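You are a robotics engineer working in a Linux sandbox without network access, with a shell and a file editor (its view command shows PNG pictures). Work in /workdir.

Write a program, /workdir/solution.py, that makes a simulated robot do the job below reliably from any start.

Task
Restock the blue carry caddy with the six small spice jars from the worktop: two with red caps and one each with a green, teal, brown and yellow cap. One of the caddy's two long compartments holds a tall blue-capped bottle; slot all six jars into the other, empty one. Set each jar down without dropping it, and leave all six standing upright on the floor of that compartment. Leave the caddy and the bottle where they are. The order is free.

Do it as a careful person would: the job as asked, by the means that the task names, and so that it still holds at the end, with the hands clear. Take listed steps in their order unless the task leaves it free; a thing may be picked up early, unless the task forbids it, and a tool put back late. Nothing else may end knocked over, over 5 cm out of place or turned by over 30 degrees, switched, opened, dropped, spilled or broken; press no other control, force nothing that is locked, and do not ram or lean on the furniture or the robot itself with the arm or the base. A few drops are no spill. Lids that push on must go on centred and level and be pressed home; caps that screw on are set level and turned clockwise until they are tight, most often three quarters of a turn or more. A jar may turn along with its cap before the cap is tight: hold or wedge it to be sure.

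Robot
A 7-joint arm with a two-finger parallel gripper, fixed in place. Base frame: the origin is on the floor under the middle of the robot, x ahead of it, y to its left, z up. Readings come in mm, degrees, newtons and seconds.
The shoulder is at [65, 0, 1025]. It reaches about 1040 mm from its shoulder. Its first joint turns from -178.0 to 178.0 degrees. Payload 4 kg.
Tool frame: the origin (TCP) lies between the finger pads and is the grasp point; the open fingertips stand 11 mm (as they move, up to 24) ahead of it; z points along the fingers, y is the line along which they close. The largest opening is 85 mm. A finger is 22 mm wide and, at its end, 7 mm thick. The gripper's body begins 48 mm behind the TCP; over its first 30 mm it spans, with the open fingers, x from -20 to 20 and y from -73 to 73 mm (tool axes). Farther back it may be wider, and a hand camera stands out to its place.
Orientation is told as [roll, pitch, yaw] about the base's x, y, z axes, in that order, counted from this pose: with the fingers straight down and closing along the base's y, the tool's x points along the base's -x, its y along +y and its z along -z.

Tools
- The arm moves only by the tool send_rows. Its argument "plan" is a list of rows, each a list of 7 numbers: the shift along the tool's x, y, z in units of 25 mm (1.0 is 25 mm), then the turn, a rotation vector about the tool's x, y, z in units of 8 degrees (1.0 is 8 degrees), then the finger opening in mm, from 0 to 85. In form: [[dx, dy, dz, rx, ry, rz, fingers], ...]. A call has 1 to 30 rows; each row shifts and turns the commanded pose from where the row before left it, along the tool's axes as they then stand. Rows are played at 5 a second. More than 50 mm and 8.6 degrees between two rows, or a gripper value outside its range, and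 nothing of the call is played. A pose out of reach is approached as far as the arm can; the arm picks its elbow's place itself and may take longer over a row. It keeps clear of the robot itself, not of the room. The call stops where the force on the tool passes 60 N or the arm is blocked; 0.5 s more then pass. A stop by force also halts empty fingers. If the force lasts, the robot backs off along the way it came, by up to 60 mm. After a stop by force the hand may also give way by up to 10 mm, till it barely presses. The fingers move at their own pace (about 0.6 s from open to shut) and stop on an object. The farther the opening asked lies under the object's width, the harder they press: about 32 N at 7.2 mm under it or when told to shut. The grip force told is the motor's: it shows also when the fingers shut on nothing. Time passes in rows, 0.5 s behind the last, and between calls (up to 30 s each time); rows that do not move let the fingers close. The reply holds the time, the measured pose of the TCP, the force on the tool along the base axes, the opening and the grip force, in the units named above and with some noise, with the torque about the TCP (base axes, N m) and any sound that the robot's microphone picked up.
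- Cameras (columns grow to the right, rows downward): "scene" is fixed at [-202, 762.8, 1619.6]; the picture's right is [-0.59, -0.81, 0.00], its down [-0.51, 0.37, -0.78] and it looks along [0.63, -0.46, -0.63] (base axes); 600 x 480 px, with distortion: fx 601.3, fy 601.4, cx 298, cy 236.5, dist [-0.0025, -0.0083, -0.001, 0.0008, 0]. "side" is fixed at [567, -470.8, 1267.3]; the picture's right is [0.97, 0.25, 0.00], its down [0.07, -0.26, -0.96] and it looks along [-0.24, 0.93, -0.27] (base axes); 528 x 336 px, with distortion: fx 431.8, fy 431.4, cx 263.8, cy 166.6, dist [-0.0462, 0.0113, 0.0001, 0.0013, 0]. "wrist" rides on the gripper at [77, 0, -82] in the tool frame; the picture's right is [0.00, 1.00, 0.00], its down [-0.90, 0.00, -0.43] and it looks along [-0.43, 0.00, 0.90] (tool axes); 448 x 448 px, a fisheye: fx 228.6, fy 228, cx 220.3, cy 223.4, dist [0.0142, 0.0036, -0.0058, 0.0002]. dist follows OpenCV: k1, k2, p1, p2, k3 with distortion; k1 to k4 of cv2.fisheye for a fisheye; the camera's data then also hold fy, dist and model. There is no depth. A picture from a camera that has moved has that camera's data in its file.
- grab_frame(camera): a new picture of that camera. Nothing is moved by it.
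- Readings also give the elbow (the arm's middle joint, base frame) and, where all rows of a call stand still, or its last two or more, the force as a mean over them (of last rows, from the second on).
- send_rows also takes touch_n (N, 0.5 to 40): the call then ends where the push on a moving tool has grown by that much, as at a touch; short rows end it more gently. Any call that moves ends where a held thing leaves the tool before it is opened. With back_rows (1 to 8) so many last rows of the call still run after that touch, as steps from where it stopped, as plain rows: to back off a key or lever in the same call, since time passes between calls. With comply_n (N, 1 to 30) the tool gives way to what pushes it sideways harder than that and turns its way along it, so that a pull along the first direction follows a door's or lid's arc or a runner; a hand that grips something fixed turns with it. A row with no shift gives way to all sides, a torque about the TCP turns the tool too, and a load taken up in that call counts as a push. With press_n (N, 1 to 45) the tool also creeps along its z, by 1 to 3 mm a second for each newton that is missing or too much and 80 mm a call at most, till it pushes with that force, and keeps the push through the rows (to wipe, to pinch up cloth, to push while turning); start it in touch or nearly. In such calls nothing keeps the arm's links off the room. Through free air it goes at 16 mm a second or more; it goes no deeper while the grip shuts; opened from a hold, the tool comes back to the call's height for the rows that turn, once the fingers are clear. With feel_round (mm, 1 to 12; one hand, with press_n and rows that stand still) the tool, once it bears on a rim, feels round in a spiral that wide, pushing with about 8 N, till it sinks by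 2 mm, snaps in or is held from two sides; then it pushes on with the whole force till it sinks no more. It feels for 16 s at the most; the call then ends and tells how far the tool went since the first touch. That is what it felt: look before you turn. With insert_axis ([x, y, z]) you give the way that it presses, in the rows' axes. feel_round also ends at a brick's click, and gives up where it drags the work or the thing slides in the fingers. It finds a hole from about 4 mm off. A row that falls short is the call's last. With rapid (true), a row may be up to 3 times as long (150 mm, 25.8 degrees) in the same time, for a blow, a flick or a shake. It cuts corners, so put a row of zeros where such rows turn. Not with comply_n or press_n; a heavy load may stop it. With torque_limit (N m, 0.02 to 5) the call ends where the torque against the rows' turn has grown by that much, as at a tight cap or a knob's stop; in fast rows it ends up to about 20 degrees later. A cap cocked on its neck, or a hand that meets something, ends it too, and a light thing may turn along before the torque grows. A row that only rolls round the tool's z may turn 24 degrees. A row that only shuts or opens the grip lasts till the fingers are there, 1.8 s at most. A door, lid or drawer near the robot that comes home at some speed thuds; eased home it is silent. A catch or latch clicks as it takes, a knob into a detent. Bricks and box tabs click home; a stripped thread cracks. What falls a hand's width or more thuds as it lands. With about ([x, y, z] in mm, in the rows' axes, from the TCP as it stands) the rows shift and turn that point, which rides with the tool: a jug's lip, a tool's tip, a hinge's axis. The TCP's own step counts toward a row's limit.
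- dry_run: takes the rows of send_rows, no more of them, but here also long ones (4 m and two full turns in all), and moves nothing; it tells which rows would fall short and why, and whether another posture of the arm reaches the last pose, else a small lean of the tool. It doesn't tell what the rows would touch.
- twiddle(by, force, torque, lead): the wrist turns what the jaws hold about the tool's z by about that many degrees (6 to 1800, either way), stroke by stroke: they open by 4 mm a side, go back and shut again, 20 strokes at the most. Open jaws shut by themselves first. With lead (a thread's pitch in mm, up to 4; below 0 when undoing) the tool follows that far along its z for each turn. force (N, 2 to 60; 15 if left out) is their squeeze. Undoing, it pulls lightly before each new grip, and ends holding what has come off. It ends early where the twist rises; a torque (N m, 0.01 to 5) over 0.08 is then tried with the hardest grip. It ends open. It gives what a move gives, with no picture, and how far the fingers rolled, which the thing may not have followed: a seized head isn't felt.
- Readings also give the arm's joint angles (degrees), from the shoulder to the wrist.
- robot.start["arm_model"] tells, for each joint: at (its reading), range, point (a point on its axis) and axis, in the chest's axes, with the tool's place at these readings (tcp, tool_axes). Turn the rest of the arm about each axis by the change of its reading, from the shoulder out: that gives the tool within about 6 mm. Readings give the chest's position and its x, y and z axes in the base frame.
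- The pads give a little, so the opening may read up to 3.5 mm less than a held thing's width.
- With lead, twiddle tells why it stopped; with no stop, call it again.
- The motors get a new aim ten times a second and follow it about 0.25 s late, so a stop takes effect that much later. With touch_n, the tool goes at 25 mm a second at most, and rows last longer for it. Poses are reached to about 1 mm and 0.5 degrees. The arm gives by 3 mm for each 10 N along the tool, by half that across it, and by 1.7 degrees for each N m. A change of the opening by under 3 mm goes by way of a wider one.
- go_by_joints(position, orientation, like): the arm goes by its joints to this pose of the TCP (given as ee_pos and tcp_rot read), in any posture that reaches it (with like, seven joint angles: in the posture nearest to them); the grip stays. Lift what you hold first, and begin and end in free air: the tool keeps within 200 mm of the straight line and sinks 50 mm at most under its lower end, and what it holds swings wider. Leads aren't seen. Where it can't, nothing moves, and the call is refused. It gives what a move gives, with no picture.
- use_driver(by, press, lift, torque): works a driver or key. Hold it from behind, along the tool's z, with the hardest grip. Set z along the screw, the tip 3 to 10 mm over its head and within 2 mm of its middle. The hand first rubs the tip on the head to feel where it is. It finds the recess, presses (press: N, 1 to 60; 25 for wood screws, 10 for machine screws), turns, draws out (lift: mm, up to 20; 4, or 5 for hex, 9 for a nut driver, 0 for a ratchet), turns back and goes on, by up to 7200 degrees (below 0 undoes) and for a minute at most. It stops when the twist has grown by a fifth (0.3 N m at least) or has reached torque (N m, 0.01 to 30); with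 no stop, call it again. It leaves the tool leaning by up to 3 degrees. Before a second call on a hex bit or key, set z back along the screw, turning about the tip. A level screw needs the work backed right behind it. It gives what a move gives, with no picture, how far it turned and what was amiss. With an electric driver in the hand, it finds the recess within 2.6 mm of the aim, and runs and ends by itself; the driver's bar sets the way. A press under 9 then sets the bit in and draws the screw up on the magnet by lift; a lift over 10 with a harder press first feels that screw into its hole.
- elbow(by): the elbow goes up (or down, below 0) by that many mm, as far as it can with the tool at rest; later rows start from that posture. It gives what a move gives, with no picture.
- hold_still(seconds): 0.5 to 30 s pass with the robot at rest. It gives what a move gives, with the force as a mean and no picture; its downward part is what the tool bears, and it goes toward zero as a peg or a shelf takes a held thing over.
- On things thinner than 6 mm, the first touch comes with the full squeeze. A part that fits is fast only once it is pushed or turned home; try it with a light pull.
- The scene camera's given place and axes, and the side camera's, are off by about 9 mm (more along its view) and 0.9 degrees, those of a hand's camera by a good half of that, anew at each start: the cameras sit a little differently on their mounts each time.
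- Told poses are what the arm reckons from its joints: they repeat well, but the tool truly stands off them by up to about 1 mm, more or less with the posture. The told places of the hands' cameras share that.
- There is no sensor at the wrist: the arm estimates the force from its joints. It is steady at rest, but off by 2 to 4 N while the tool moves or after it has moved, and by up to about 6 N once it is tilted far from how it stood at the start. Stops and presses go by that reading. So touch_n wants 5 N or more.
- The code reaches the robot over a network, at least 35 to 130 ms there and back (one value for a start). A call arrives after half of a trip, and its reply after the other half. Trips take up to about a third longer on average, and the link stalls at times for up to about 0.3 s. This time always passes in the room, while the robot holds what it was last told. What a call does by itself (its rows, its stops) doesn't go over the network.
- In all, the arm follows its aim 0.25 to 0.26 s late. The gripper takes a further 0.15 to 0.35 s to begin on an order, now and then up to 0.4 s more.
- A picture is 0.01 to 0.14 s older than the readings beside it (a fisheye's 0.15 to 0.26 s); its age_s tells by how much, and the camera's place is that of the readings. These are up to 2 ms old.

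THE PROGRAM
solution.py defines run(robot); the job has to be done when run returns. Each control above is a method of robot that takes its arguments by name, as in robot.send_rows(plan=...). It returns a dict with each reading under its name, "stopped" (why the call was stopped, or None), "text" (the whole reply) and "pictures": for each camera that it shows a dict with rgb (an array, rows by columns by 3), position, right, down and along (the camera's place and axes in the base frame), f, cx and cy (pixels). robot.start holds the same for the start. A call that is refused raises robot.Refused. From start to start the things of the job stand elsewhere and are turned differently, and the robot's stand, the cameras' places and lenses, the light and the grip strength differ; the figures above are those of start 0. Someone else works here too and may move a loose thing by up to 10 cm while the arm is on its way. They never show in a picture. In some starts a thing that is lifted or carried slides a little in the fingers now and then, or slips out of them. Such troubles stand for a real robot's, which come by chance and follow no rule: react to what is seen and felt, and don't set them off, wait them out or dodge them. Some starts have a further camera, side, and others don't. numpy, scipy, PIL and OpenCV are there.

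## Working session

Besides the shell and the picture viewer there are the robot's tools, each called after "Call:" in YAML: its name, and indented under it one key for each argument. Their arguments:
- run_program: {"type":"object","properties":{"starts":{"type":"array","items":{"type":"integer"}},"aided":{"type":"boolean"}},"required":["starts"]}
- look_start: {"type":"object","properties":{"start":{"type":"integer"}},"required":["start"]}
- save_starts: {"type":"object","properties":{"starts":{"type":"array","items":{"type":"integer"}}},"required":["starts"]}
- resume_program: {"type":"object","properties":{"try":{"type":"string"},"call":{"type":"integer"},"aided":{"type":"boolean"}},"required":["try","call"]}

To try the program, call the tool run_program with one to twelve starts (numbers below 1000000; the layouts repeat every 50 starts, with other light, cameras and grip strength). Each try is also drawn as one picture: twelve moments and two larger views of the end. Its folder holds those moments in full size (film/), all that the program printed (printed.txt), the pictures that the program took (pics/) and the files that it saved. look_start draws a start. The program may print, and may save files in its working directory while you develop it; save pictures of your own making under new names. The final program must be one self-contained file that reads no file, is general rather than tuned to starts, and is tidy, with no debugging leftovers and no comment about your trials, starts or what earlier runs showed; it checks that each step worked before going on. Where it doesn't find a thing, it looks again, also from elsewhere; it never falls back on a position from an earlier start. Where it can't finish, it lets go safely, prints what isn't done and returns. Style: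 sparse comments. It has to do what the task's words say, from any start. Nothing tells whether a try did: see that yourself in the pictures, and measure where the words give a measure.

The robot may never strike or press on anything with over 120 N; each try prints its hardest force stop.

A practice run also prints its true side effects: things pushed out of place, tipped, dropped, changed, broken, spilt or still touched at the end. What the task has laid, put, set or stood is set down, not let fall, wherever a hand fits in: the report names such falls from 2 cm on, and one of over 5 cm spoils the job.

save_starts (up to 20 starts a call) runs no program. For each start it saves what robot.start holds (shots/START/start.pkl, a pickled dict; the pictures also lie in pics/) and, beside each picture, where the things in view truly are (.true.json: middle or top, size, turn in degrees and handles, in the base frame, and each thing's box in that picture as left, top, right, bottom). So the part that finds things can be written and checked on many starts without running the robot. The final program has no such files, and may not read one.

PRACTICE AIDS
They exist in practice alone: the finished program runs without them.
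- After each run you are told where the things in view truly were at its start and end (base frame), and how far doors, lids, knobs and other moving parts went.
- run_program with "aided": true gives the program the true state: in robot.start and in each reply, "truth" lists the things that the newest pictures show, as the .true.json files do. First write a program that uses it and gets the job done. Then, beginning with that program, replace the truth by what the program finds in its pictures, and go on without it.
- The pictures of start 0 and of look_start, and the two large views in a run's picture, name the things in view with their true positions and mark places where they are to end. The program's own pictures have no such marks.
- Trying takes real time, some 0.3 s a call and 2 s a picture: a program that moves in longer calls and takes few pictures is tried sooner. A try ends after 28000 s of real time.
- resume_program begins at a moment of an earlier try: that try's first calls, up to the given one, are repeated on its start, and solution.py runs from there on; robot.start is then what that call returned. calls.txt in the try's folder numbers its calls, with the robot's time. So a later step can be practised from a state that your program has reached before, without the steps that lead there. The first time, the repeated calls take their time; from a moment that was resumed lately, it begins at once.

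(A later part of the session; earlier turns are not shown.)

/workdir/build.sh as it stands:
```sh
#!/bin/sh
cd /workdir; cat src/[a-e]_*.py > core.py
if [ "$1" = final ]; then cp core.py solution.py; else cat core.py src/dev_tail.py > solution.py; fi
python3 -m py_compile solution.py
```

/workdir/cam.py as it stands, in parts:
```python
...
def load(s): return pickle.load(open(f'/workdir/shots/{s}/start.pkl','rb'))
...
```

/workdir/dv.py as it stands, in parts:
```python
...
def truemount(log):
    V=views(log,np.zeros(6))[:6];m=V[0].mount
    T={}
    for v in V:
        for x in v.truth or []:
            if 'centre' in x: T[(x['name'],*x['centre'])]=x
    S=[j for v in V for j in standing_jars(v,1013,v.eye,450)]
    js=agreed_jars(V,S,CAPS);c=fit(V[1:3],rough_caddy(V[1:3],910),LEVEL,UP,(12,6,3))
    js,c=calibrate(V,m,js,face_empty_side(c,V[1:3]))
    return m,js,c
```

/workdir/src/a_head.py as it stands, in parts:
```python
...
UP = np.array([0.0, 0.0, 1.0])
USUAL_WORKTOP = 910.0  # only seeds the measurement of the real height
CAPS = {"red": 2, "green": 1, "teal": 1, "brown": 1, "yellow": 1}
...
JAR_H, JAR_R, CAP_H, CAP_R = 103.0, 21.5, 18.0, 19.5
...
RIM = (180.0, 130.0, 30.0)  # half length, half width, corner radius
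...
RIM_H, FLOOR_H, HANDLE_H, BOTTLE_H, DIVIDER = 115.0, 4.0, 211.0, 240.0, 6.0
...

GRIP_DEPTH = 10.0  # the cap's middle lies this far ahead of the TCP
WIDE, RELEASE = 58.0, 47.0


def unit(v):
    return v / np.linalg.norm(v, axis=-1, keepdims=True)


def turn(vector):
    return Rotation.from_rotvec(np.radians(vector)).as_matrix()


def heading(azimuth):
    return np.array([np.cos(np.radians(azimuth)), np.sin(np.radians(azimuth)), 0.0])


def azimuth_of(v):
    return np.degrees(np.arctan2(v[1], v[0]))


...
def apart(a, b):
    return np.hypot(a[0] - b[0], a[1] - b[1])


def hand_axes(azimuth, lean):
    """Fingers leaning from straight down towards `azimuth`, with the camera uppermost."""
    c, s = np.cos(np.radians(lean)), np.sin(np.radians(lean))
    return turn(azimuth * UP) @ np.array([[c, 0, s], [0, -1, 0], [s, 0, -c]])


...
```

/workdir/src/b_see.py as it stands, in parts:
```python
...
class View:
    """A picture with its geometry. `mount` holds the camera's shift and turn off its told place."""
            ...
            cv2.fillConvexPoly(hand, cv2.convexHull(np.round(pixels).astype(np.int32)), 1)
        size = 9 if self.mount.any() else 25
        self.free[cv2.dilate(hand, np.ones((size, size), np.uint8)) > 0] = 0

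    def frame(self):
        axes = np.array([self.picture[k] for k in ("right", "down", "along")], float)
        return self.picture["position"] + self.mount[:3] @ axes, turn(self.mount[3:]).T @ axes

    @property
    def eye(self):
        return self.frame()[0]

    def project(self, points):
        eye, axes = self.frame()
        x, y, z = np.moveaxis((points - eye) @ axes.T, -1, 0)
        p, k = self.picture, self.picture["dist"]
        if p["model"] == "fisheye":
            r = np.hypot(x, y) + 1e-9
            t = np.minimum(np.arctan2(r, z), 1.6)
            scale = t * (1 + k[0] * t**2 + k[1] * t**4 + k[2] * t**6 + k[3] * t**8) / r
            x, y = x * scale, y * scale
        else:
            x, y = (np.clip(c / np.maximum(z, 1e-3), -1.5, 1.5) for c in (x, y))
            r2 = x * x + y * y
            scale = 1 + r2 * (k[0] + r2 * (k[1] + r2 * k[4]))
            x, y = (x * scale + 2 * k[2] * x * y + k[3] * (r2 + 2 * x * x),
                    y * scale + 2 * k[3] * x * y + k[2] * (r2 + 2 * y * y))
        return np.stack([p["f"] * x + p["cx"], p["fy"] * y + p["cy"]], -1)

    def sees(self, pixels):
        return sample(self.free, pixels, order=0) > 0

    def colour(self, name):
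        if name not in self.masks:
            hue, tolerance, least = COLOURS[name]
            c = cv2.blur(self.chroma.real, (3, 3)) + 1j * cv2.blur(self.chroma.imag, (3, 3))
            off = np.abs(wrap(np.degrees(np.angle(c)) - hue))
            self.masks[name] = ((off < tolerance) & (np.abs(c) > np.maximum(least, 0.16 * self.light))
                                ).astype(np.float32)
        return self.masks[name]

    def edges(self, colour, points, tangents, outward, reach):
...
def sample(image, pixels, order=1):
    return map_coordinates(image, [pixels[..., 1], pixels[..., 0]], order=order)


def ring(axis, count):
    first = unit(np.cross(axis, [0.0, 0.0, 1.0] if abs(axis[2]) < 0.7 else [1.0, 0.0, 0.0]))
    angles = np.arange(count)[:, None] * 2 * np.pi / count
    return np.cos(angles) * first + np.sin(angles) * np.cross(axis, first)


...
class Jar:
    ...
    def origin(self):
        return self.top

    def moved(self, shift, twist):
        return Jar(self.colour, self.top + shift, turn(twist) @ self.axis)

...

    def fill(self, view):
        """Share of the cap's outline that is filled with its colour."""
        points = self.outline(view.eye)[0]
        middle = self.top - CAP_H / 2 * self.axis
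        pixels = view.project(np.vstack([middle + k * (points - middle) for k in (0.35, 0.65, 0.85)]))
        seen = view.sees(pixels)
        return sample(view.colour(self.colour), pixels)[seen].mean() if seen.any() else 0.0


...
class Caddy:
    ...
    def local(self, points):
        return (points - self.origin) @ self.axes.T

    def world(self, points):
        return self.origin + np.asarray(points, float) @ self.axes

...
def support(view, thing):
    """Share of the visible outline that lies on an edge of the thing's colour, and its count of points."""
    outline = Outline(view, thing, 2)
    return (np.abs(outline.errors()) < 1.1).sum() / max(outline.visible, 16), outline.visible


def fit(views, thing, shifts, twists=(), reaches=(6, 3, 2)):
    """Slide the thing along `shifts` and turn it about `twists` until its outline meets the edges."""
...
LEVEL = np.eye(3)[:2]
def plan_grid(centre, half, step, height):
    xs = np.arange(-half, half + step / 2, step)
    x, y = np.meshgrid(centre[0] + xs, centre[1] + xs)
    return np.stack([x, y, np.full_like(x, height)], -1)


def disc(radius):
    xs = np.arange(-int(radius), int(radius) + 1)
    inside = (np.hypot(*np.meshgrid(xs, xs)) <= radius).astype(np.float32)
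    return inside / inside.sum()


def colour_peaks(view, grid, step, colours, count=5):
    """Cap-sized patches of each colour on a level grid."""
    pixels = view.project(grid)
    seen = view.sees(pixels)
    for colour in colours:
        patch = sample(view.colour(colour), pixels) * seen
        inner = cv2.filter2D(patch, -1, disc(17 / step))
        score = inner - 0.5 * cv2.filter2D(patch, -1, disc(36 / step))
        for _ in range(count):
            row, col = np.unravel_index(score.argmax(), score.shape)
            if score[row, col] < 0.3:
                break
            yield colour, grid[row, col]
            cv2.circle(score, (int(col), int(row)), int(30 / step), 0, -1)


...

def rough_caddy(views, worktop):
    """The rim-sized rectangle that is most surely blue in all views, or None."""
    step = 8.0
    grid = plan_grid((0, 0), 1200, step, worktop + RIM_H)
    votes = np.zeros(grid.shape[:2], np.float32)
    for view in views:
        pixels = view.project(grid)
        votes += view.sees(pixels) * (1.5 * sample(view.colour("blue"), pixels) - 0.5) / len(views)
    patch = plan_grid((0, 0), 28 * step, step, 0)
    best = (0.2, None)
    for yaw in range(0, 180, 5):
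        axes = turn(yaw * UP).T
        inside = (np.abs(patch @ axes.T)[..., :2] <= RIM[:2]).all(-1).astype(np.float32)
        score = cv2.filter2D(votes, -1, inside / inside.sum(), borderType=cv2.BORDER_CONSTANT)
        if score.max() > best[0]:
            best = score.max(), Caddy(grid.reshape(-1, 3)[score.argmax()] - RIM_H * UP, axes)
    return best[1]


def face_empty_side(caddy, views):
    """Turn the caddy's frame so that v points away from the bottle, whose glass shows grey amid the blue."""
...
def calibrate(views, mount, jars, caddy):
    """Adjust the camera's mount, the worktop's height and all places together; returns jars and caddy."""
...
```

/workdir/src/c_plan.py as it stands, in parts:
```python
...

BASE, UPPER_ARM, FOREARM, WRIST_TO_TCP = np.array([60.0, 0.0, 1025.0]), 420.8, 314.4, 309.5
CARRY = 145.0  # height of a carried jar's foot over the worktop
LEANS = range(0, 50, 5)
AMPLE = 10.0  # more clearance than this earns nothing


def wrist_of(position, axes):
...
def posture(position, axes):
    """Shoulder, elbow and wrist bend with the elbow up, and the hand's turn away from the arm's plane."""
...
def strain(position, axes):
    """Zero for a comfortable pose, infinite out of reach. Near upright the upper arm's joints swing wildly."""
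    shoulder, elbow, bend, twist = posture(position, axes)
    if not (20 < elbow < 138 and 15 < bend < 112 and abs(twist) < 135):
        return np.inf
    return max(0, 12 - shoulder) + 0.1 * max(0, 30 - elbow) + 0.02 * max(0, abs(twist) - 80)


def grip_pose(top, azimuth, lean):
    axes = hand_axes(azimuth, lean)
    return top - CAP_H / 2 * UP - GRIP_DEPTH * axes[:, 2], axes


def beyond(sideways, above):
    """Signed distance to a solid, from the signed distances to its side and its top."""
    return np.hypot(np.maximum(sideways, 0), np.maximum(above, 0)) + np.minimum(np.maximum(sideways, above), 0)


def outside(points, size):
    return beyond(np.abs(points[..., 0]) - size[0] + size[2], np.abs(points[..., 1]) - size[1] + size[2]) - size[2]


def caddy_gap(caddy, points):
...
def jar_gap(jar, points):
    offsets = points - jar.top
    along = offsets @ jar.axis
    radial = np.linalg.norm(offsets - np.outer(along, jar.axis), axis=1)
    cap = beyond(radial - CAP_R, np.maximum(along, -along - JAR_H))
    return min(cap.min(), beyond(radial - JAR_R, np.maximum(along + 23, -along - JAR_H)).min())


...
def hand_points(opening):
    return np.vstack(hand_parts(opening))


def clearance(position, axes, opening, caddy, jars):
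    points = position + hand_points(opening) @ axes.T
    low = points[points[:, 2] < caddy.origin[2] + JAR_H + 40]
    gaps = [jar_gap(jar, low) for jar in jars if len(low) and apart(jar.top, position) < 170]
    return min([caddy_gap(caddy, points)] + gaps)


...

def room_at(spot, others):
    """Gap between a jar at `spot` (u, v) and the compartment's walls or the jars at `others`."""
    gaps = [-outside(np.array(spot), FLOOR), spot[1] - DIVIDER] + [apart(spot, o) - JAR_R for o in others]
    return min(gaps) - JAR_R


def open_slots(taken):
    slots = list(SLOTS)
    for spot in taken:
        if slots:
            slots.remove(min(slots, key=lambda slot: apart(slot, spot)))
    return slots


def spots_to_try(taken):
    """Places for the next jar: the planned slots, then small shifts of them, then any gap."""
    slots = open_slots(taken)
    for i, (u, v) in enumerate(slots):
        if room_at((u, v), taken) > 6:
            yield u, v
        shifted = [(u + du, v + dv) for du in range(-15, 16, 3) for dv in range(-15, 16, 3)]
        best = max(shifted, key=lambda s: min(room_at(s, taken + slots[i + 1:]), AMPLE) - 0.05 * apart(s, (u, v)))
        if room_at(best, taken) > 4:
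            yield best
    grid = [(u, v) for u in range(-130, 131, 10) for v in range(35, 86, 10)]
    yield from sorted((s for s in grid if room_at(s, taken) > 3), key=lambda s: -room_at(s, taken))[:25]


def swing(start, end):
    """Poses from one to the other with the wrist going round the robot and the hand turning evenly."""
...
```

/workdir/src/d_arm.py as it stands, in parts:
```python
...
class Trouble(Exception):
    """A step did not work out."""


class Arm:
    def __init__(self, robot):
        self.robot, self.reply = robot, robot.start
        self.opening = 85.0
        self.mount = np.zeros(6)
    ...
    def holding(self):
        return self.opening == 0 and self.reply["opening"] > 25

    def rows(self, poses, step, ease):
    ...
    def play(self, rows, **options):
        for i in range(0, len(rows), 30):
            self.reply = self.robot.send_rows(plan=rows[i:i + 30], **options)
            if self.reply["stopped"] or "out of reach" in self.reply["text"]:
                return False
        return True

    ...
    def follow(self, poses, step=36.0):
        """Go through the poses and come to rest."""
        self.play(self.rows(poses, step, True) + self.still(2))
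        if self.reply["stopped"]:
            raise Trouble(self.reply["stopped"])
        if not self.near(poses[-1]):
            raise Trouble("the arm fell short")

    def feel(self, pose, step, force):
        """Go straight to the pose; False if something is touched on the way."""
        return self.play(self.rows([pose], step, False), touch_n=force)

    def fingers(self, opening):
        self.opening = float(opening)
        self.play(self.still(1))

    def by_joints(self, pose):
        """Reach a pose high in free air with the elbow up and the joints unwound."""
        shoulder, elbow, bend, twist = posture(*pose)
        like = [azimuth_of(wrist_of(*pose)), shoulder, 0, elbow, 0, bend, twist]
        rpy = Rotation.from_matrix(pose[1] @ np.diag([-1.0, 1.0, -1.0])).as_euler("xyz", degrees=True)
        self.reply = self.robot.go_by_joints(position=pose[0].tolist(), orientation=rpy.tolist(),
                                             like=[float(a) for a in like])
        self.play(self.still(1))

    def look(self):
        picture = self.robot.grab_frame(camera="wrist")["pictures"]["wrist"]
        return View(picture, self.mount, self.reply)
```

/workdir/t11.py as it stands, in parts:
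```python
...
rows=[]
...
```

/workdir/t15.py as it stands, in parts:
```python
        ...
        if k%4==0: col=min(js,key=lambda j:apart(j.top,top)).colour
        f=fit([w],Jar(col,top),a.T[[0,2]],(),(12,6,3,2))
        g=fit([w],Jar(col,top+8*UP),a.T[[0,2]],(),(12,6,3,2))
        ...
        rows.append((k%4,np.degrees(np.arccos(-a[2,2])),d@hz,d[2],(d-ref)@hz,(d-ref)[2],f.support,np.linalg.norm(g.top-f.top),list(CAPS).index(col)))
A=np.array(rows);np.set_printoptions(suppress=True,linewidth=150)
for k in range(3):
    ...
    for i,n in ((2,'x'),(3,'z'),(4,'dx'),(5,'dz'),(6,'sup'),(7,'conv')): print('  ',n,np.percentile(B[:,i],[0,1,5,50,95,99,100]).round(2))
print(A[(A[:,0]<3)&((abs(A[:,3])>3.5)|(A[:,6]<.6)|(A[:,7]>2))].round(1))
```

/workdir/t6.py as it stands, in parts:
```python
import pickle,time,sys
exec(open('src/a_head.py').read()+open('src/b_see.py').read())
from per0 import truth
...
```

View /workdir/v/a.png

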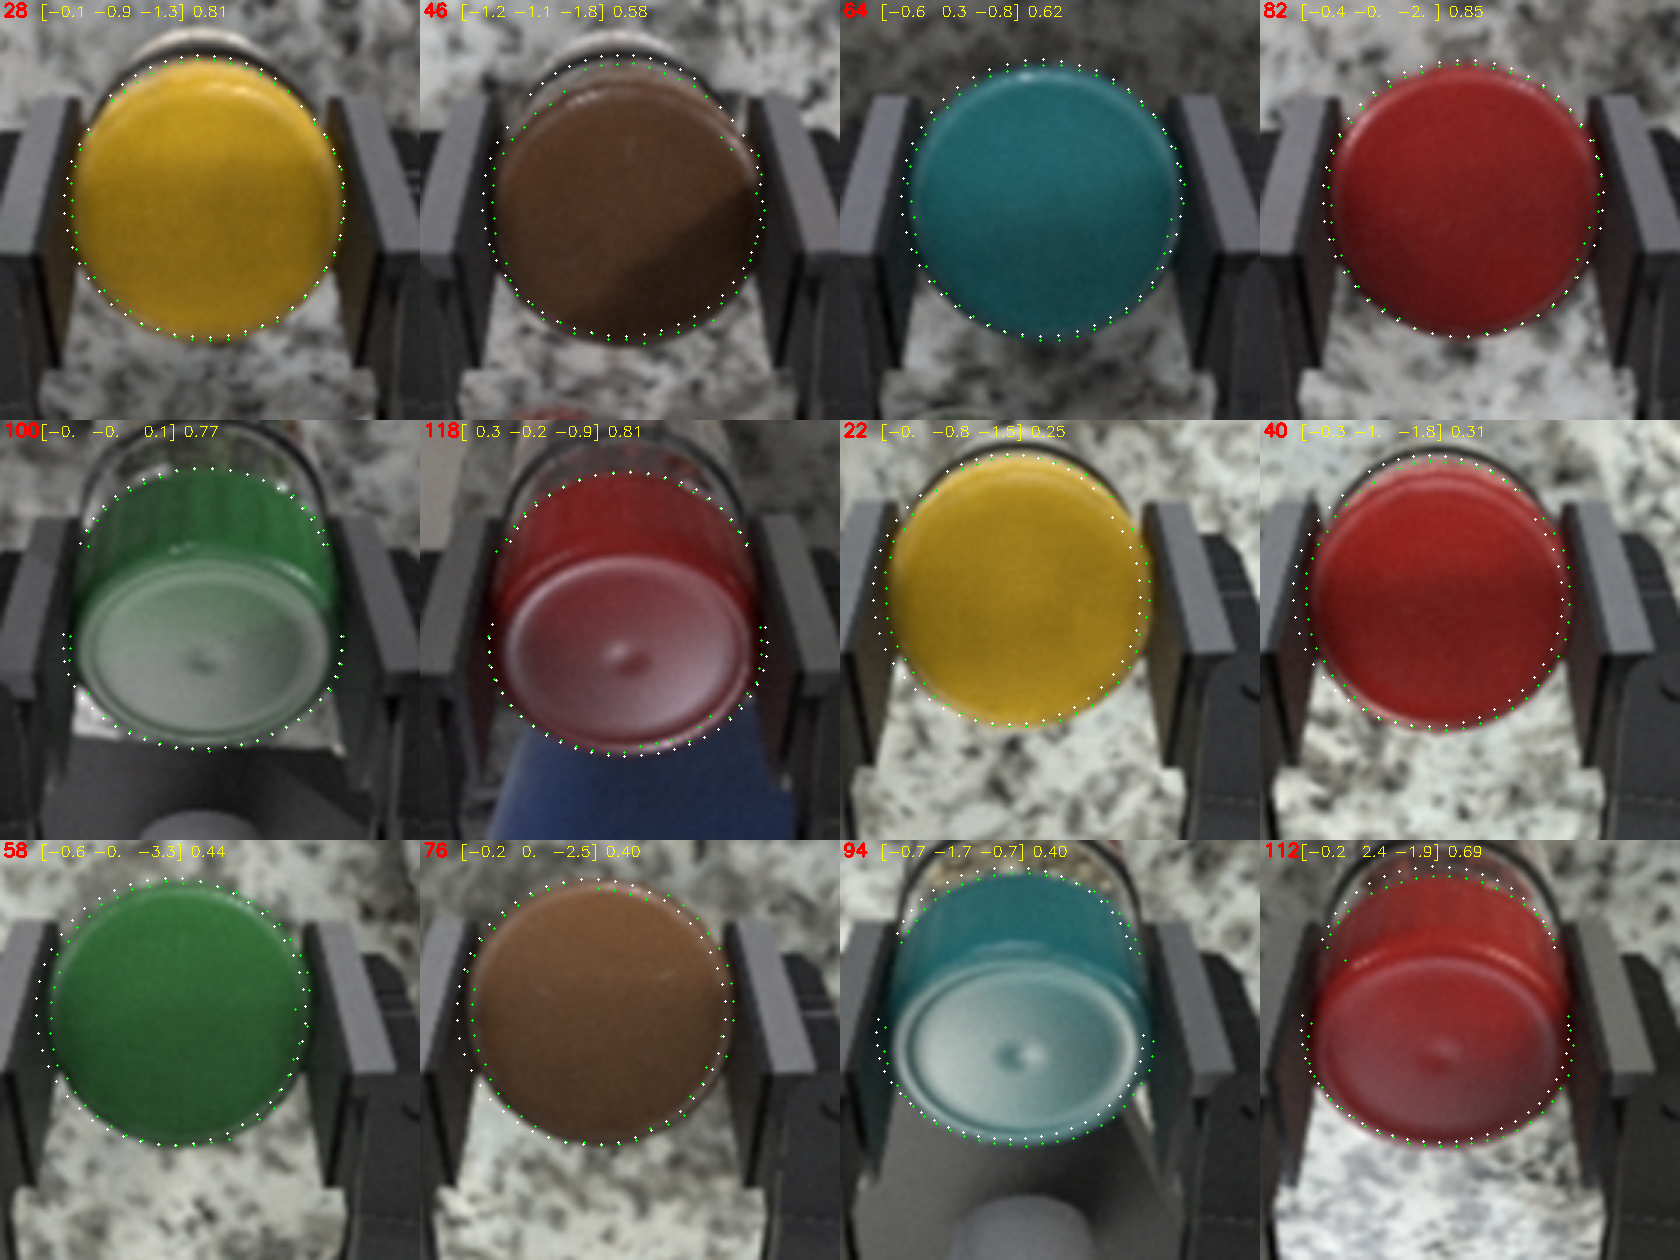

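```bash
cd /workdir && sed -i 's/a.T\[\[0,2\]\]/np.eye(3)/g; s/linewidth=150/linewidth=150,threshold=10000/; s/(A\[:,6\]<.6)/(A[:,6]<.5)/' t15.py && python3 t15.py | tail -50
```

```text
[-2.0000e-01 -3.0000e-01  1.0245e+03] [1.000e-01 2.000e-01 1.025e+03]
['stopped', 'text', 'clock', 'ee_pos', 'tcp_rot', 'wrist_force', 'ft_torque', 'opening', 'grasp_force', 'joint angles', 'elbow', 'chest position', 'chest axes', 'pictures', 'arm_model']
0 87
   x [-2.89 -1.93 -1.01  0.05  0.64  0.99  1.54]
   z [-4.29 -3.15 -1.78  0.04  1.92  2.38  2.63]
   dx [0. 0. 0. 0. 0. 0. 0.]
   dz [0. 0. 0. 0. 0. 0. 0.]
   sup [0.   0.54 0.7  0.88 1.   1.   1.  ]
   conv [0.   0.   0.   0.   0.26 5.77 8.  ]
1 87
   x [-2.85 -1.77 -1.11 -0.07  0.81  1.08  1.19]
   z [-4.06 -3.51 -2.13 -0.15  1.84  2.2   2.49]
   dx [-0.66 -0.57 -0.43 -0.06  0.34  0.58  0.66]
   dz [-1.07 -1.03 -0.76 -0.18  0.61  0.8   0.83]
   sup [0.   0.54 0.68 0.88 0.98 0.98 1.  ]
   conv [0.   0.   0.   0.   0.11 1.99 8.  ]
2 87
   x [-3.61 -1.64 -1.19  0.    0.83  1.28  1.96]
   z [-3.61 -3.   -1.04  0.62  2.35  2.8   3.08]
   dx [-2.64 -2.22 -1.58 -0.65  0.86  1.32  1.36]
   dz [-4.1  -2.69 -1.37  0.75  2.21  3.23  4.4 ]
   sup [0.   0.56 0.71 0.85 0.96 1.   1.  ]
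   conv [0.   0.   0.   0.   0.2  1.56 8.16]
[[ 0.   5.   0.   0.   0.   0.   0.   8.   2. ]
 [ 1.   5.1  0.   0.   0.   0.   0.   8.   2. ]
 [ 2.   4.9  0.   0.   0.   0.   0.   8.2  2. ]
 [ 2.   5.1 -3.6 -3.6 -2.6 -4.1  0.6  0.   3. ]
 [ 0.  10.1 -2.9 -4.3  0.   0.   0.6  5.4  3. ]
 [ 1.  10.1 -2.8 -4.1  0.   0.2  0.8  0.   3. ]]
```

```bash
cd /workdir && cp -r src src_v1 && python3 - <<'E'
s=open('src/b_see.py').read()

a=s.index('    def moved(self, shift, twist):\n        return Jar(')
b=s.index('    def fill(self, view):')
s=s[:a]+'''    @property
    def standing(self):
        return self.axis[2] > 0.7

    def moved(self, shift, twist=(0.0, 0.0, 0.0)):
        return Jar(self.colour, self.top + shift, turn(twist) @ self.axis)

    def outline(self, eye):
        """Points of the cap's outline, where else each may show, their tangents and outward directions."""
        around = ring(self.axis, 48)
        side_shows = ((eye - self.top - CAP_R * around) * around).sum(1) > 0
        steepness = unit(eye - self.top) @ self.axis
        upper, lower = around[side_shows != (steepness > 0)], around[side_shows]
        flank = around[side_shows != np.roll(side_shows, 1)].repeat(0 if self.standing else 4, 0)
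        depths = np.resize([4, 7, 11, 14], len(flank))
        # the cap's edges are rounded, the upper one more so
        points = self.top + np.vstack([upper * (CAP_R - 1.0), lower * (CAP_R - 0.5) - CAP_H * self.axis,
                                       flank * CAP_R - np.outer(depths, self.axis)])
        others = points.copy()
        if steepness > 0.8:  # the side may be so dark that the colour ends at the top face
            others[len(upper):len(upper) + len(lower)] = self.top + lower * (CAP_R - 1.0)
        tangents = np.vstack([np.cross(self.axis, upper), np.cross(self.axis, lower), 0 * flank + self.axis])
        facing = 0.5 if steepness > 0 else 20.0
        return points, others, tangents, np.vstack([upper + facing * self.axis, lower - facing * self.axis, flank])

'''+s[b:]

a=s.index('def colour_peaks(')
b=s.index('def rough_caddy(')
s=s[:a]+'''def colour_peaks(views, grid, step, colours, count=5):
    """Cap-sized patches of each colour on a level grid."""
    pixels = [view.project(grid) for view in views]
    seen = [view.sees(p) for view, p in zip(views, pixels)]
    for colour in colours:
        patch = sum(sample(view.colour(colour), p) * s for view, p, s in zip(views, pixels, seen))
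        patch /= np.maximum(sum(seen), min(len(views), 2))
        score = cv2.filter2D(patch, -1, disc(17 / step)) - 0.5 * cv2.filter2D(patch, -1, disc(36 / step))
        for _ in range(count):
            row, col = np.unravel_index(score.argmax(), score.shape)
            if score[row, col] < 0.3:
                break
            yield colour, grid[row, col]
            cv2.circle(score, (int(col), int(row)), int(30 / step), 0, -1)


def standing_jars(view, height, centre, half, colours=CAPS):
    """Caps that show as level discs of the right size with their tops at `height`."""
    jars = []
    for colour, point in colour_peaks([view], plan_grid(centre, half, 3.0, height - CAP_H / 2), 3.0, colours):
        jar = fit([view], Jar(colour, point + CAP_H / 2 * UP), LEVEL)
        if jar.support > 0.55 and jar.fill(view) > 0.5 and all(apart(jar.top, j.top) > 25 for j in jars):
            jars.append(jar)
    return jars


def lying_jars(views, worktop, colours):
    """Caps on their sides, each with its worth over the views that show it."""
    def worth(jar, near):
        shares = sorted((support(view, jar)[0] - 0.5 for view in near), reverse=True)
        return np.mean(shares[:max(2, len(shares) - 1)])

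    for colour, point in colour_peaks(views, plan_grid(BASE, REACH, 3.0, worktop + JAR_R), 3.0, colours, 4):
        seeds = [Jar(colour, point + CAP_H / 2 * heading(yaw), heading(yaw)) for yaw in range(0, 360, 30)]
        near = sorted((view for view in views if seeds[0].fill(view) > 0.3),
                      key=lambda view: np.linalg.norm(view.eye - point))[:5]
        if len(near) > 1:
            jars = [fit(near, seed, LEVEL, UP) for seed in seeds]
            yield max(((worth(jar, near), jar) for jar in jars), key=lambda pair: pair[0])


def confirmed(view, jar):
    """Whether a close view shows a cap here, at the distance that its size calls for."""
    if jar.support < 0.55 or jar.fill(view) < 0.3:
        return False
    freed = fit([view], jar, np.eye(3), reaches=(3,))
    return np.linalg.norm(freed.top - jar.top) < 0.09 * np.linalg.norm(view.eye - jar.top)


def agreed(views, sightings):
    """The standing jars that several views agree on, each with its worth."""
    for jar in sightings:
        same = [j for j in sightings if j.colour == jar.colour and apart(j.top, jar.top) < 22]
        if len(same) > 1:
            shown = sum(support(view, jar)[1] > 40 for view in views)
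            yield (sum(j.support - 0.5 for j in same) / max(shown, len(same)),
                   Jar(jar.colour, np.mean([j.top for j in same], 0)))


def likeliest(candidates, least):
    """The best candidates within reach, no more of a colour than the job has."""
    jars = []
    for worth, jar in sorted(candidates, key=lambda pair: -pair[0]):
        if (worth > least and apart(jar.top, BASE) < REACH and all(apart(jar.top, j.top) > 35 for j in jars)
                and sum(j.colour == jar.colour for j in jars) < CAPS[jar.colour]):
            jars.append(jar)
    return jars


def missing_colours(jars):
    return [colour for colour, count in CAPS.items() for _ in range(count - sum(j.colour == colour for j in jars))]


'''+s[b:]
open('src/b_see.py','w').write(s)

s=open('src/a_head.py').read()
s=s.replace('''GRIP_DEPTH = 10.0  # the cap's middle lies this far ahead of the TCP
WIDE, RELEASE = 58.0, 47.0
''','''BASE, UPPER_ARM, FOREARM, WRIST_TO_TCP = np.array([60.0, 0.0, 1025.0]), 420.8, 314.4, 309.5
REACH = 900.0
GRIP_DEPTH = 10.0  # the gripped point lies this far ahead of the TCP
BODY_GRIP = 36.0  # a fallen jar is gripped this far from its top
WIDE, RELEASE = 58.0, 47.0
''')
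open('src/a_head.py','w').write(s)

s=open('src/c_plan.py').read()
s=s.replace('''BASE, UPPER_ARM, FOREARM, WRIST_TO_TCP = np.array([60.0, 0.0, 1025.0]), 420.8, 314.4, 309.5
''','')
s=s.replace('''LEANS = range(0, 50, 5)
''','''LEANS = range(0, 50, 5)
RIGHTING_LEANS = (-60, -45, -35, 50, 60, 75)  # below zero the camera is lowermost
''')
s=s.replace('''def beyond(sideways, above):''','''def lying_grip_pose(jar, lean):
    """The grip on a fallen jar that holds it upright once the hand leans by `lean`."""
    side = np.sign(lean)
    axes = hand_axes(azimuth_of(side * jar.axis), lean - 90 * side)
    return jar.top - BODY_GRIP * jar.axis - GRIP_DEPTH * axes[:, 2], axes


def beyond(sideways, above):''')
a=s.index('def clearance(')
b=s.index('def room_at(')
s=s[:a]+'''def gap_around(points, caddy, jars):
    low = points[points[:, 2] < caddy.origin[2] + JAR_H + 40]
    gaps = [jar_gap(jar, low) for jar in jars if len(low) and apart(jar.top, low.mean(0)) < 260]
    return min([caddy_gap(caddy, points)] + gaps)


def clearance(position, axes, opening, caddy, jars):
    return gap_around(position + hand_points(opening) @ axes.T, caddy, jars)


def grip_worth(position, axes, opening, caddy, jars):
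    """How well a grip and the lift straight up from it suit the hand and the arm; -inf if not at all."""
    cost = max(strain(position, axes), strain(position + CARRY * UP, axes))
    gap = clearance(position, axes, opening, caddy, jars) if cost < 25 else 0
    return min(gap, AMPLE) + 0.02 * min(gap, 30) - 0.4 * cost if gap > 2 else -np.inf


def best_grips(top, opening, caddy, jars, leans=LEANS):
    """For each lean that works, the worth and azimuth of the best way to hold a standing jar."""
    outward = azimuth_of(top - BASE)
    grips = {lean: max((grip_worth(*grip_pose(top, outward + off, lean), opening, caddy, jars) - 0.002 * abs(off),
                        outward + off) for off in np.arange(-120, 121, 7.5)) for lean in leans}
    return {lean: grip for lean, grip in grips.items() if np.isfinite(grip[0])}


def footprint(jar):
    """Centres of jar-wide discs that cover what a jar stands or lies on."""
    return [jar.top] if jar.standing else [jar.top - depth * jar.axis for depth in (10, 38, 66, 94)]


'''+s[b:]
s=s.replace('''def spots_to_try(taken):
    """Places for the next jar: the planned slots, then small shifts of them, then any gap."""
    slots = open_slots(taken)
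''','''def spots_to_try(placed, blocked):
    """Places for the next jar: the planned slots, then small shifts of them, then any gap."""
    slots, taken = open_slots(placed), placed + blocked
''')
open('src/c_plan.py','w').write(s)

s=open('src/d_arm.py').read()
s=s.replace('''    """A step did not work out."""

''','''    """A step did not work out."""


class FellShort(Trouble):
    """The arm could not follow a path."""

''')
s=s.replace('''        return self.opening == 0 and self.reply["opening"] > 25
''','''        return self.opening == 0 and 2 * CAP_R - 4 < self.reply["opening"] < 2 * JAR_R + 3

    def call(self, control, **arguments):
        try:
            return getattr(self.robot, control)(**arguments)
        except self.robot.Refused as refusal:
            raise Trouble(f"{control} was refused: {refusal}") from None
''')
s=s.replace('self.reply = self.robot.send_rows(plan=rows[i:i + 30], **options)','self.reply = self.call("send_rows", plan=rows[i:i + 30], **options)')
s=s.replace('raise Trouble("the arm fell short")','raise FellShort("the arm fell short")')
s=s.replace('''        self.reply = self.robot.go_by_joints(position=pose[0].tolist(), orientation=rpy.tolist(),
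                                             like=[float(a) for a in like])
''','''        self.reply = self.call("go_by_joints", position=pose[0].tolist(), orientation=rpy.tolist(),
                               like=[float(a) for a in like])
''')
s=s.replace('picture = self.robot.grab_frame(camera="wrist")["pictures"]["wrist"]','picture = self.call("grab_frame", camera="wrist")["pictures"]["wrist"]')
s=s.replace('''    def fingers(self, opening):''','''    def rise(self, height):
        position, axes = self.pose
        if position[2] < height:
            self.play(self.rows([(np.r_[position[:2], height], axes)], 25.0, True))

    def fingers(self, opening):''')
open('src/d_arm.py','w').write(s)
E
cat > src/e_job.py <<'E'
# ---------------------------------------------------------------- the job

ROUNDS = 12  # surveys before the job is given up
# azimuth off the jars' middle, hand twist, lean, radius
LOOKOUTS = [(-8, 75, 30, 490), (8, -60, 25, 500), (12, 0, 8, 500), (-12, 0, 25, 570), (25, 0, 20, 540),
            (-35, 0, 10, 480), (-70, 0, 10, 480)]


class Job:
    def __init__(self, robot):
        self.arm = Arm(robot)
        self.worktop = USUAL_WORKTOP
        self.caddy = None
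        self.loose, self.placed = [], []
        self.load = None  # the held jar, in the tool frame
        self.places = []  # where jars have been on the worktop

    def others(self, jar=None):
        return [j for j in self.loose + self.placed if j is not jar]

    def spot_of(self, point):
        return tuple(self.caddy.local(point)[:2])

    def in_caddy(self, jar):
        return outside(self.caddy.local(jar.top), RIM) < 0

    def stowed(self, jar):
        return jar.standing and room_at(self.spot_of(jar.top), []) > -5

    # getting about

    def lookout(self, azimuth, twist=0, lean=10, radius=480, height=300):
        position = BASE * [1, 1, 0] + radius * heading(azimuth) + (self.worktop + height) * UP
        return position, hand_axes(azimuth + twist, lean)

    def over(self, point, twist=0):
        radius = np.clip(apart(point, BASE) - 20, 530, 610)
        return self.lookout(azimuth_of(point - BASE), twist, 25 + abs(twist) / 6, radius, 335)

    def room(self, pose):
        position, axes = pose
        points = hand_points(RELEASE if self.load else WIDE)
        if self.load:
            points = np.vstack([points, self.load.top - JAR_H * self.load.axis + JAR_R * ring(self.load.axis, 12)])
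        return gap_around(position + points @ axes.T, self.caddy, self.others())

    def route(self, pose):
        """The swing to a pose above the things, arching over whatever is in the way."""
        path = swing(self.arm.pose, pose)
        if self.caddy is None:
            return path
        lifts = [min(1, (i + 1) / 2, (len(path) - 1 - i) / 2) * UP for i in range(len(path))]
        routes = [[(p + arch * lift, a) for (p, a), lift in zip(path, lifts)] for arch in (0, 25, 50, 80, 120)]
        gaps = [min(AMPLE, *map(self.room, route[:-1])) for route in routes]
        if max(gaps) < 0:
            raise FellShort("there is no free way")
        return routes[int(np.argmax(gaps))]

    def travel(self, pose):
        speed = 30.0 if self.load else 42.0
        try:
            self.arm.follow(self.route(pose), speed)
        except FellShort:
            self.unwind()
            self.arm.follow(self.route(pose), speed)

    def unwind(self):
        """Go up, and then by the joints into an easy posture."""
        position, axes = self.arm.pose
        self.arm.rise(self.worktop + (350 if self.load else 300))
        lean = min(np.degrees(np.arccos(-axes[2, 2])), 45) if self.load else 15
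        azimuth = np.clip(azimuth_of(position - BASE), 30, 60)
        self.arm.by_joints(self.lookout(azimuth, 0, lean, 440 + 4 * lean, 350 if self.load else 320))

    def view_from(self, pose):
        self.travel(pose)
        return self.arm.look()

    # finding things

    def find_caddy(self):
        """The caddy, and the views taken for it."""
        guess, views = self.caddy, []
        if guess is None:
            guess = rough_caddy([View(self.arm.robot.start["pictures"]["scene"])], self.worktop)
            self.unwind()
            views.append(self.arm.look())
            for azimuth in (0, 70, -45, -90):
                guess = rough_caddy(views, self.worktop) or guess
                if guess:
                    break
                views.append(self.view_from(self.lookout(azimuth, height=330)))
            else:
                raise Trouble("the caddy was not found")
        above = []
        for twist in (-35, 35, 0, -70, 70):
            above.append(self.view_from(self.over(guess.origin, twist)))
            guess = rough_caddy(above + views * (len(above) < 2), self.worktop) or guess
            if len(above) > 1:
                caddy = fit(above, guess, LEVEL, UP, (12, 6, 3))
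                if caddy.support > 0.3:
                    return self.turned_like_known(caddy) if self.caddy else face_empty_side(caddy, above), views + above
        raise Trouble("the caddy was not found")

    def turned_like_known(self, caddy):
        return Caddy(caddy.origin, caddy.axes * np.sign((caddy.axes * self.caddy.axes).sum(1))[:, None], caddy.support)

    def find_jars(self, views, caddy, fewest):
        """Look from ever more places, `fewest` at least, until all jars are found beyond doubt."""
        def sight(view):
            return standing_jars(view, self.worktop + JAR_H, view.eye, 450)

        sightings = [jar for view in views for jar in sight(view)]
        clear = [jar.top for jar in sightings if jar.support > 0.85 and apart(jar.top, BASE) < REACH]
        middle = azimuth_of(np.mean(self.places or clear or [caddy.world([0, 350, 0])], 0) - BASE)
        poses = [self.over(caddy.origin)] * bool(self.placed)
        poses += [self.lookout(min(middle + off, 85), twist, lean, radius, 290) for off, twist, lean, radius in LOOKOUTS]
        for count, pose in enumerate(poses, 1):
            views.append(self.view_from(pose))
            sightings += sight(views[-1])
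            candidates = list(agreed(views, sightings))
            sure = likeliest(candidates, 0.28)
            if count >= fewest and not missing_colours(sure):
                return sure
        return likeliest(candidates + list(lying_jars(views, self.worktop, set(missing_colours(sure)))), 0.15)

    def survey(self):
        """Find the caddy and the jars afresh; the first time, calibrate the hand camera on them."""
        first = self.caddy is None
        caddy, views = self.find_caddy()
        if not first:
            self.caddy = caddy
        jars = self.find_jars(views, caddy, 3 if first else 1)
        if first:
            jars, self.caddy = calibrate(views, self.arm.mount, jars, caddy)
            self.worktop = self.caddy.origin[2]
        jars = [fit(views, jar.moved(FLOOR_H * UP), LEVEL) if self.in_caddy(jar) else jar for jar in jars]
        self.placed = [jar for jar in jars if self.stowed(jar)]
        self.loose = [jar for jar in jars if not self.stowed(jar)]
        self.places += [np.mean(footprint(jar), 0) * [1, 1, 0] + (self.worktop + JAR_H) * UP
                        for jar in self.loose if not self.in_caddy(jar)]

    def track(self, view, jar):
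        """Update a jar's place from a view; False if it does not show there or nearby."""
        found = fit([view], jar, LEVEL, () if jar.standing else UP, (6, 3, 2) if jar.standing else (12, 6, 3, 2))
        if not confirmed(view, found):
            nearby = standing_jars(view, jar.top[2], jar.top, 140, [jar.colour]) if jar.standing else []
            nearby = [j for j in nearby if j.support > 0.75 and confirmed(view, j)
                      and all(apart(j.top, other.top) > 30 for other in self.others(jar))]
            if not nearby:
                return False
            found = max(nearby, key=lambda j: j.support)
        jar.top, jar.axis = found.top, found.axis
        return True

    def caddy_moved(self, view):
        """Check the caddy's place in a view, and follow it with its jars if it has changed."""
        seen = fit([view], self.caddy, LEVEL, UP)
        if seen.support < 0.5:
            guess = rough_caddy([view], self.worktop) or seen
            seen = self.turned_like_known(fit([view], guess, LEVEL, UP, (24, 12, 6, 3, 2)))
        corners = np.array([[-150, 60, 0], [150, 60, 0]])
        shift = np.linalg.norm(seen.world(corners) - self.caddy.world(corners), axis=1).max()
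        if shift < 6 or seen.support < max(0.5, support(view, self.caddy)[0] + 0.25) or support(view, seen)[1] < 40:
            return False
        for jar in self.placed:
            jar.top = seen.world(self.caddy.local(jar.top))
        self.caddy = seen
        return True

    def load_slid(self, view):
        """Check that the jar is still held, and follow it if it has slid in the fingers."""
        if not self.arm.holding:
            raise Trouble(f"the {self.load.colour} jar has slipped out")
        position, axes = self.arm.pose
        view = View(view.picture, view.mount)
        jar = Jar(self.load.colour, position + axes @ self.load.top, axes @ self.load.axis)
        for sideways, down in ((0, 0), (0, 9), (0, 18), (8, 0), (-8, 0)):
            seed = jar.moved(sideways * np.cross(axes[:, 1], jar.axis) - down * jar.axis)
            seen = fit([view], seed, np.eye(3), reaches=(12, 6, 3, 2))
            if seen.support > 0.6 and seen.fill(view) > 0.4:
                shift = (seen.top - jar.top) @ axes * [1, 0, 1]
                if np.linalg.norm(shift) < 4.5:
                    return False
                self.load.top = self.load.top + shift
                return True
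        return False

    # handling jars

    def take(self, jar, grip):
        """Home in on a jar, grip it at the pose `grip()` and lift it; False if it has moved, to plan anew."""
        arm, planned = self.arm, jar.top
        position, axes = grip()
        arm.opening = WIDE
        view = self.view_from((position + CARRY * UP, axes))
        if not self.track(view, jar):
            view = self.view_from(self.over(jar.top, 30))
            if not self.track(view, jar):
                raise Trouble(f"the {jar.colour} jar is not in sight")
            self.travel((position + CARRY * UP, axes))
        for other in self.others(jar):
            if apart(other.top, jar.top) < 220 and support(view, other)[1] > 36:
                self.track(view, other)
        position, axes = grip()
        if apart(planned, jar.top) > 15 or clearance(position, axes, WIDE, self.caddy, self.others(jar)) < 1:
            return False

        if jar.standing:
            arm.follow([(position + 45 * UP, axes)])
        elif not arm.feel((position + 45 * UP, axes), 5.0, 9.0):
            raise Trouble("the hand met something")
        view, planned = arm.look(), jar.top
        if not (self.track(view, jar) or jar.fill(view) > 0.6) or apart(planned, jar.top) > 10:
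            raise Trouble(f"the {jar.colour} jar has moved")
        position, axes = grip()
        arm.play(arm.rows([(position + 35 * UP, axes)], 10.0, False))
        if not arm.feel((position, axes), 5.0, 9.0) and not arm.near((position, axes), 3):
            raise Trouble("the fingers met something")
        arm.fingers(0)
        if not arm.holding:
            arm.fingers(WIDE)
            raise Trouble(f"the grip missed the {jar.colour} jar")
        position, axes = arm.pose
        self.load = Jar(jar.colour, (jar.top - position) @ axes * [1, 0, 1], jar.axis @ axes)
        self.loose.remove(jar)
        arm.follow([(position + CARRY * UP, axes)], 25.0)
        return True

    def carrying(self, top, axes):
        """The pose that holds the jar at carrying height over its place."""
        return top * [1, 1, 0] + (self.worktop + CARRY + JAR_H) * UP - axes @ self.load.top, axes

    def set_down(self, top, axes):
        """Lower the jar until it bears on the ground under `top`, let go and rise; returns the jar."""
        arm = self.arm
        arm.feel((top - axes @ self.load.top + 30 * UP, axes), 5.0, 9.0)
        for _ in range(3):
            before = arm.pose[0]
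            touched = not arm.feel((top - axes @ self.load.top - 10 * UP, axes), 2.5, 6.0)
            if not arm.holding or (arm.pose[0] + axes @ self.load.top - top)[2] > 4:
                self.load_slid(arm.look())
            if touched and (arm.pose[0] + axes @ self.load.top - top)[2] < 6:
                jar, self.load = Jar(self.load.colour, top), None
                arm.fingers(RELEASE if arm.reply["opening"] < 41 else RELEASE + 5)
                arm.rise(arm.pose[0][2] + CARRY - FLOOR_H)
                return jar
            arm.rise(min(before[2], arm.pose[0][2]) + 8)
        raise Trouble(f"the {self.load.colour} jar did not come to stand")

    def parking(self, lean, below, jars):
        """The best free place on the worktop for a jar held `below` its top: worth, place and azimuth."""
        options = [(-np.inf, None, None)]
        for top in self.places:
            if gap_around(np.array([top - 10 * UP, top - 80 * UP]), self.caddy, jars) > JAR_R + 15:
                grips = best_grips(top - (below - CAP_H / 2) * UP, RELEASE, self.caddy, jars, [lean])
                options += [(worth, top, azimuth) for worth, azimuth in grips.values()]
        return max(options, key=lambda option: option[0])

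    def park(self):
        """Stand the held jar on the worktop."""
        lean = np.degrees(np.arctan2(self.load.axis[0], -self.load.axis[2]))
        _, top, azimuth = self.parking(lean, (self.load.top - GRIP_DEPTH * UP) @ self.load.axis, self.others())
        if top is None:
            raise Trouble("there is no place to stand the jar")
        axes = hand_axes(azimuth, lean)
        self.travel(self.carrying(top, axes))
        self.loose.append(self.set_down(top, axes))

    def stand_up(self, jar):
        """Stand a fallen jar on the worktop; False if it can't be gripped."""
        others = self.others(jar)
        worth, lean = max((min(grip_worth(*lying_grip_pose(jar, lean), WIDE, self.caddy, others),
                               self.parking(lean, BODY_GRIP, others)[0]) - 0.02 * abs(lean), lean)
                          for lean in RIGHTING_LEANS)
        if not np.isfinite(worth):
            return False
        if self.take(jar, lambda: lying_grip_pose(jar, lean)):
            self.park()
        return True

    def choose(self):
        """The next jar with its hand azimuth and lean, and its place in the caddy; None if there is none."""
        jars = [jar for jar in self.loose if jar.standing]
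        picks = [best_grips(jar.top, WIDE, self.caddy, self.others(jar)) for jar in jars]
        blocked = [self.spot_of(point) for jar in self.loose if not jar.standing for point in footprint(jar)]
        best = None
        for spot in spots_to_try([self.spot_of(jar.top) for jar in self.placed], blocked) if any(picks) else ():
            puts = best_grips(self.caddy.world([*spot, FLOOR_H + JAR_H]), RELEASE, self.caddy, self.placed)
            for jar, pick in zip(jars, picks):
                for lean in pick.keys() & puts.keys():
                    worth = min(pick[lean][0], puts[lean][0])
                    score = worth + 0.1 * puts[lean][0] + 0.005 * apart(jar.top, BASE) - 0.01 * lean
                    if best is None or score > best[0]:
                        best = score, worth, jar, pick[lean][1], lean, spot
            if best and best[1] > 4:
                break
        return best and best[2:]

    def put(self, spot, lean):
        """Carry the jar to its place in the caddy, looking before the rim and again over the place."""
        arm, checked = self.arm, False
        for _ in range(5):
            top = self.caddy.world([*spot, FLOOR_H + JAR_H])
            grips = best_grips(top, RELEASE, self.caddy, self.others(), [lean])
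            if not grips:
                raise Trouble("there is no room for the hand in the caddy")
            pose = self.carrying(top, hand_axes(grips[lean][1], lean))
            if checked:
                self.travel(pose)
            else:
                short = [step for step in self.route(pose) if outside(self.caddy.local(step[0]), RIM) > 40]
                if short:
                    self.travel(short[-1])
            view = arm.look()
            if not (self.load_slid(view) | self.caddy_moved(view)) and checked:
                jar = self.set_down(top, pose[1])
                self.placed.append(jar)
                if not (self.track(arm.look(), jar) and self.stowed(jar)):
                    raise Trouble(f"the {jar.colour} jar is not seen standing in its place")
                return
            checked = True
        raise Trouble("the jar or the caddy keeps moving")

    def step(self):
        """Deal with one jar; False if none can be dealt with."""
        if any(self.stand_up(jar) for jar in list(self.loose) if not jar.standing):
            return True
        choice = self.choose()
        if choice:
            jar, azimuth, lean, spot = choice
            if self.take(jar, lambda: grip_pose(jar.top, azimuth, lean)):
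                self.put(spot, lean)
        return bool(choice)

    def clear_hand(self):
        """Get the hand empty and above the things."""
        arm = self.arm
        if not arm.holding:
            self.load = None
        arm.rise(self.worktop + CARRY + JAR_H + 10)
        if self.load:
            self.park()
        arm.fingers(WIDE)

    def let_go(self):
        """Last resort: lower a jar that is still held until it touches, and open there."""
        arm = self.arm
        if arm.holding:
            position, axes = arm.pose
            if not arm.feel((np.r_[position[:2], self.worktop + JAR_R], axes), 2.5, 6.0):
                arm.fingers(RELEASE)
        arm.rise(self.worktop + 300)

    def work(self):
        idle = 0
        for _ in range(ROUNDS):
            try:
                if self.caddy:
                    self.clear_hand()
                self.survey()
                if not missing_colours(self.placed):
                    return True
                steps = 0
                while self.loose and steps < 20 and self.step():
                    steps += 1
                idle = 0 if steps else idle + 1
                if idle == 2:
                    break
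            except Trouble as trouble:
                print(f"{trouble}; looking again")
        return False


def run(robot):
    job = Job(robot)
    if job.work():
        print("All six jars stand in the caddy.")
        return
    try:
        job.let_go()
    except Trouble as trouble:
        print(trouble)
    missing = missing_colours(job.placed)
    print(f"Not done: the jars with these caps are not in the caddy: {', '.join(missing)}." if missing
          else "All six jars were set in the caddy, but the last look did not confirm it.")
E
./build.sh && sed -i 's/js=agreed_jars(V,S,CAPS)/js=likeliest(list(agreed(V,S)),0.17)/' dv.py && python3 t11.py | head -14
```

```text
379
target 160
err [0.02 0.09 0.29 0.57 0.84 1.15 2.24 2.49 2.76]
sup [0.73 0.79 0.85 0.97 1.   1.   1.   1.   1.  ]
fill [0.83 0.91 0.97 1.   1.   1.   1.   1.   1.  ]
depth [-0.02 -0.02 -0.01 -0.01 -0.    0.    0.01  0.02  0.03]
0
others 219
err [0.01 0.11 0.25 0.7  1.08 1.43 2.41 3.63 5.15]
sup [0.35 0.44 0.64 0.94 1.   1.   1.   1.   1.  ]
fill [0.25 0.49 0.84 0.98 1.   1.   1.   1.   1.  ]
depth [-0.02 -0.01 -0.01 -0.    0.01  0.01  0.03  0.05  0.1 ]
15
('006_start13', 50, 'red') [1.0120e+03 3.1967e+02 7.8000e-01 8.7000e-01 5.0000e-01 7.6000e-01
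```

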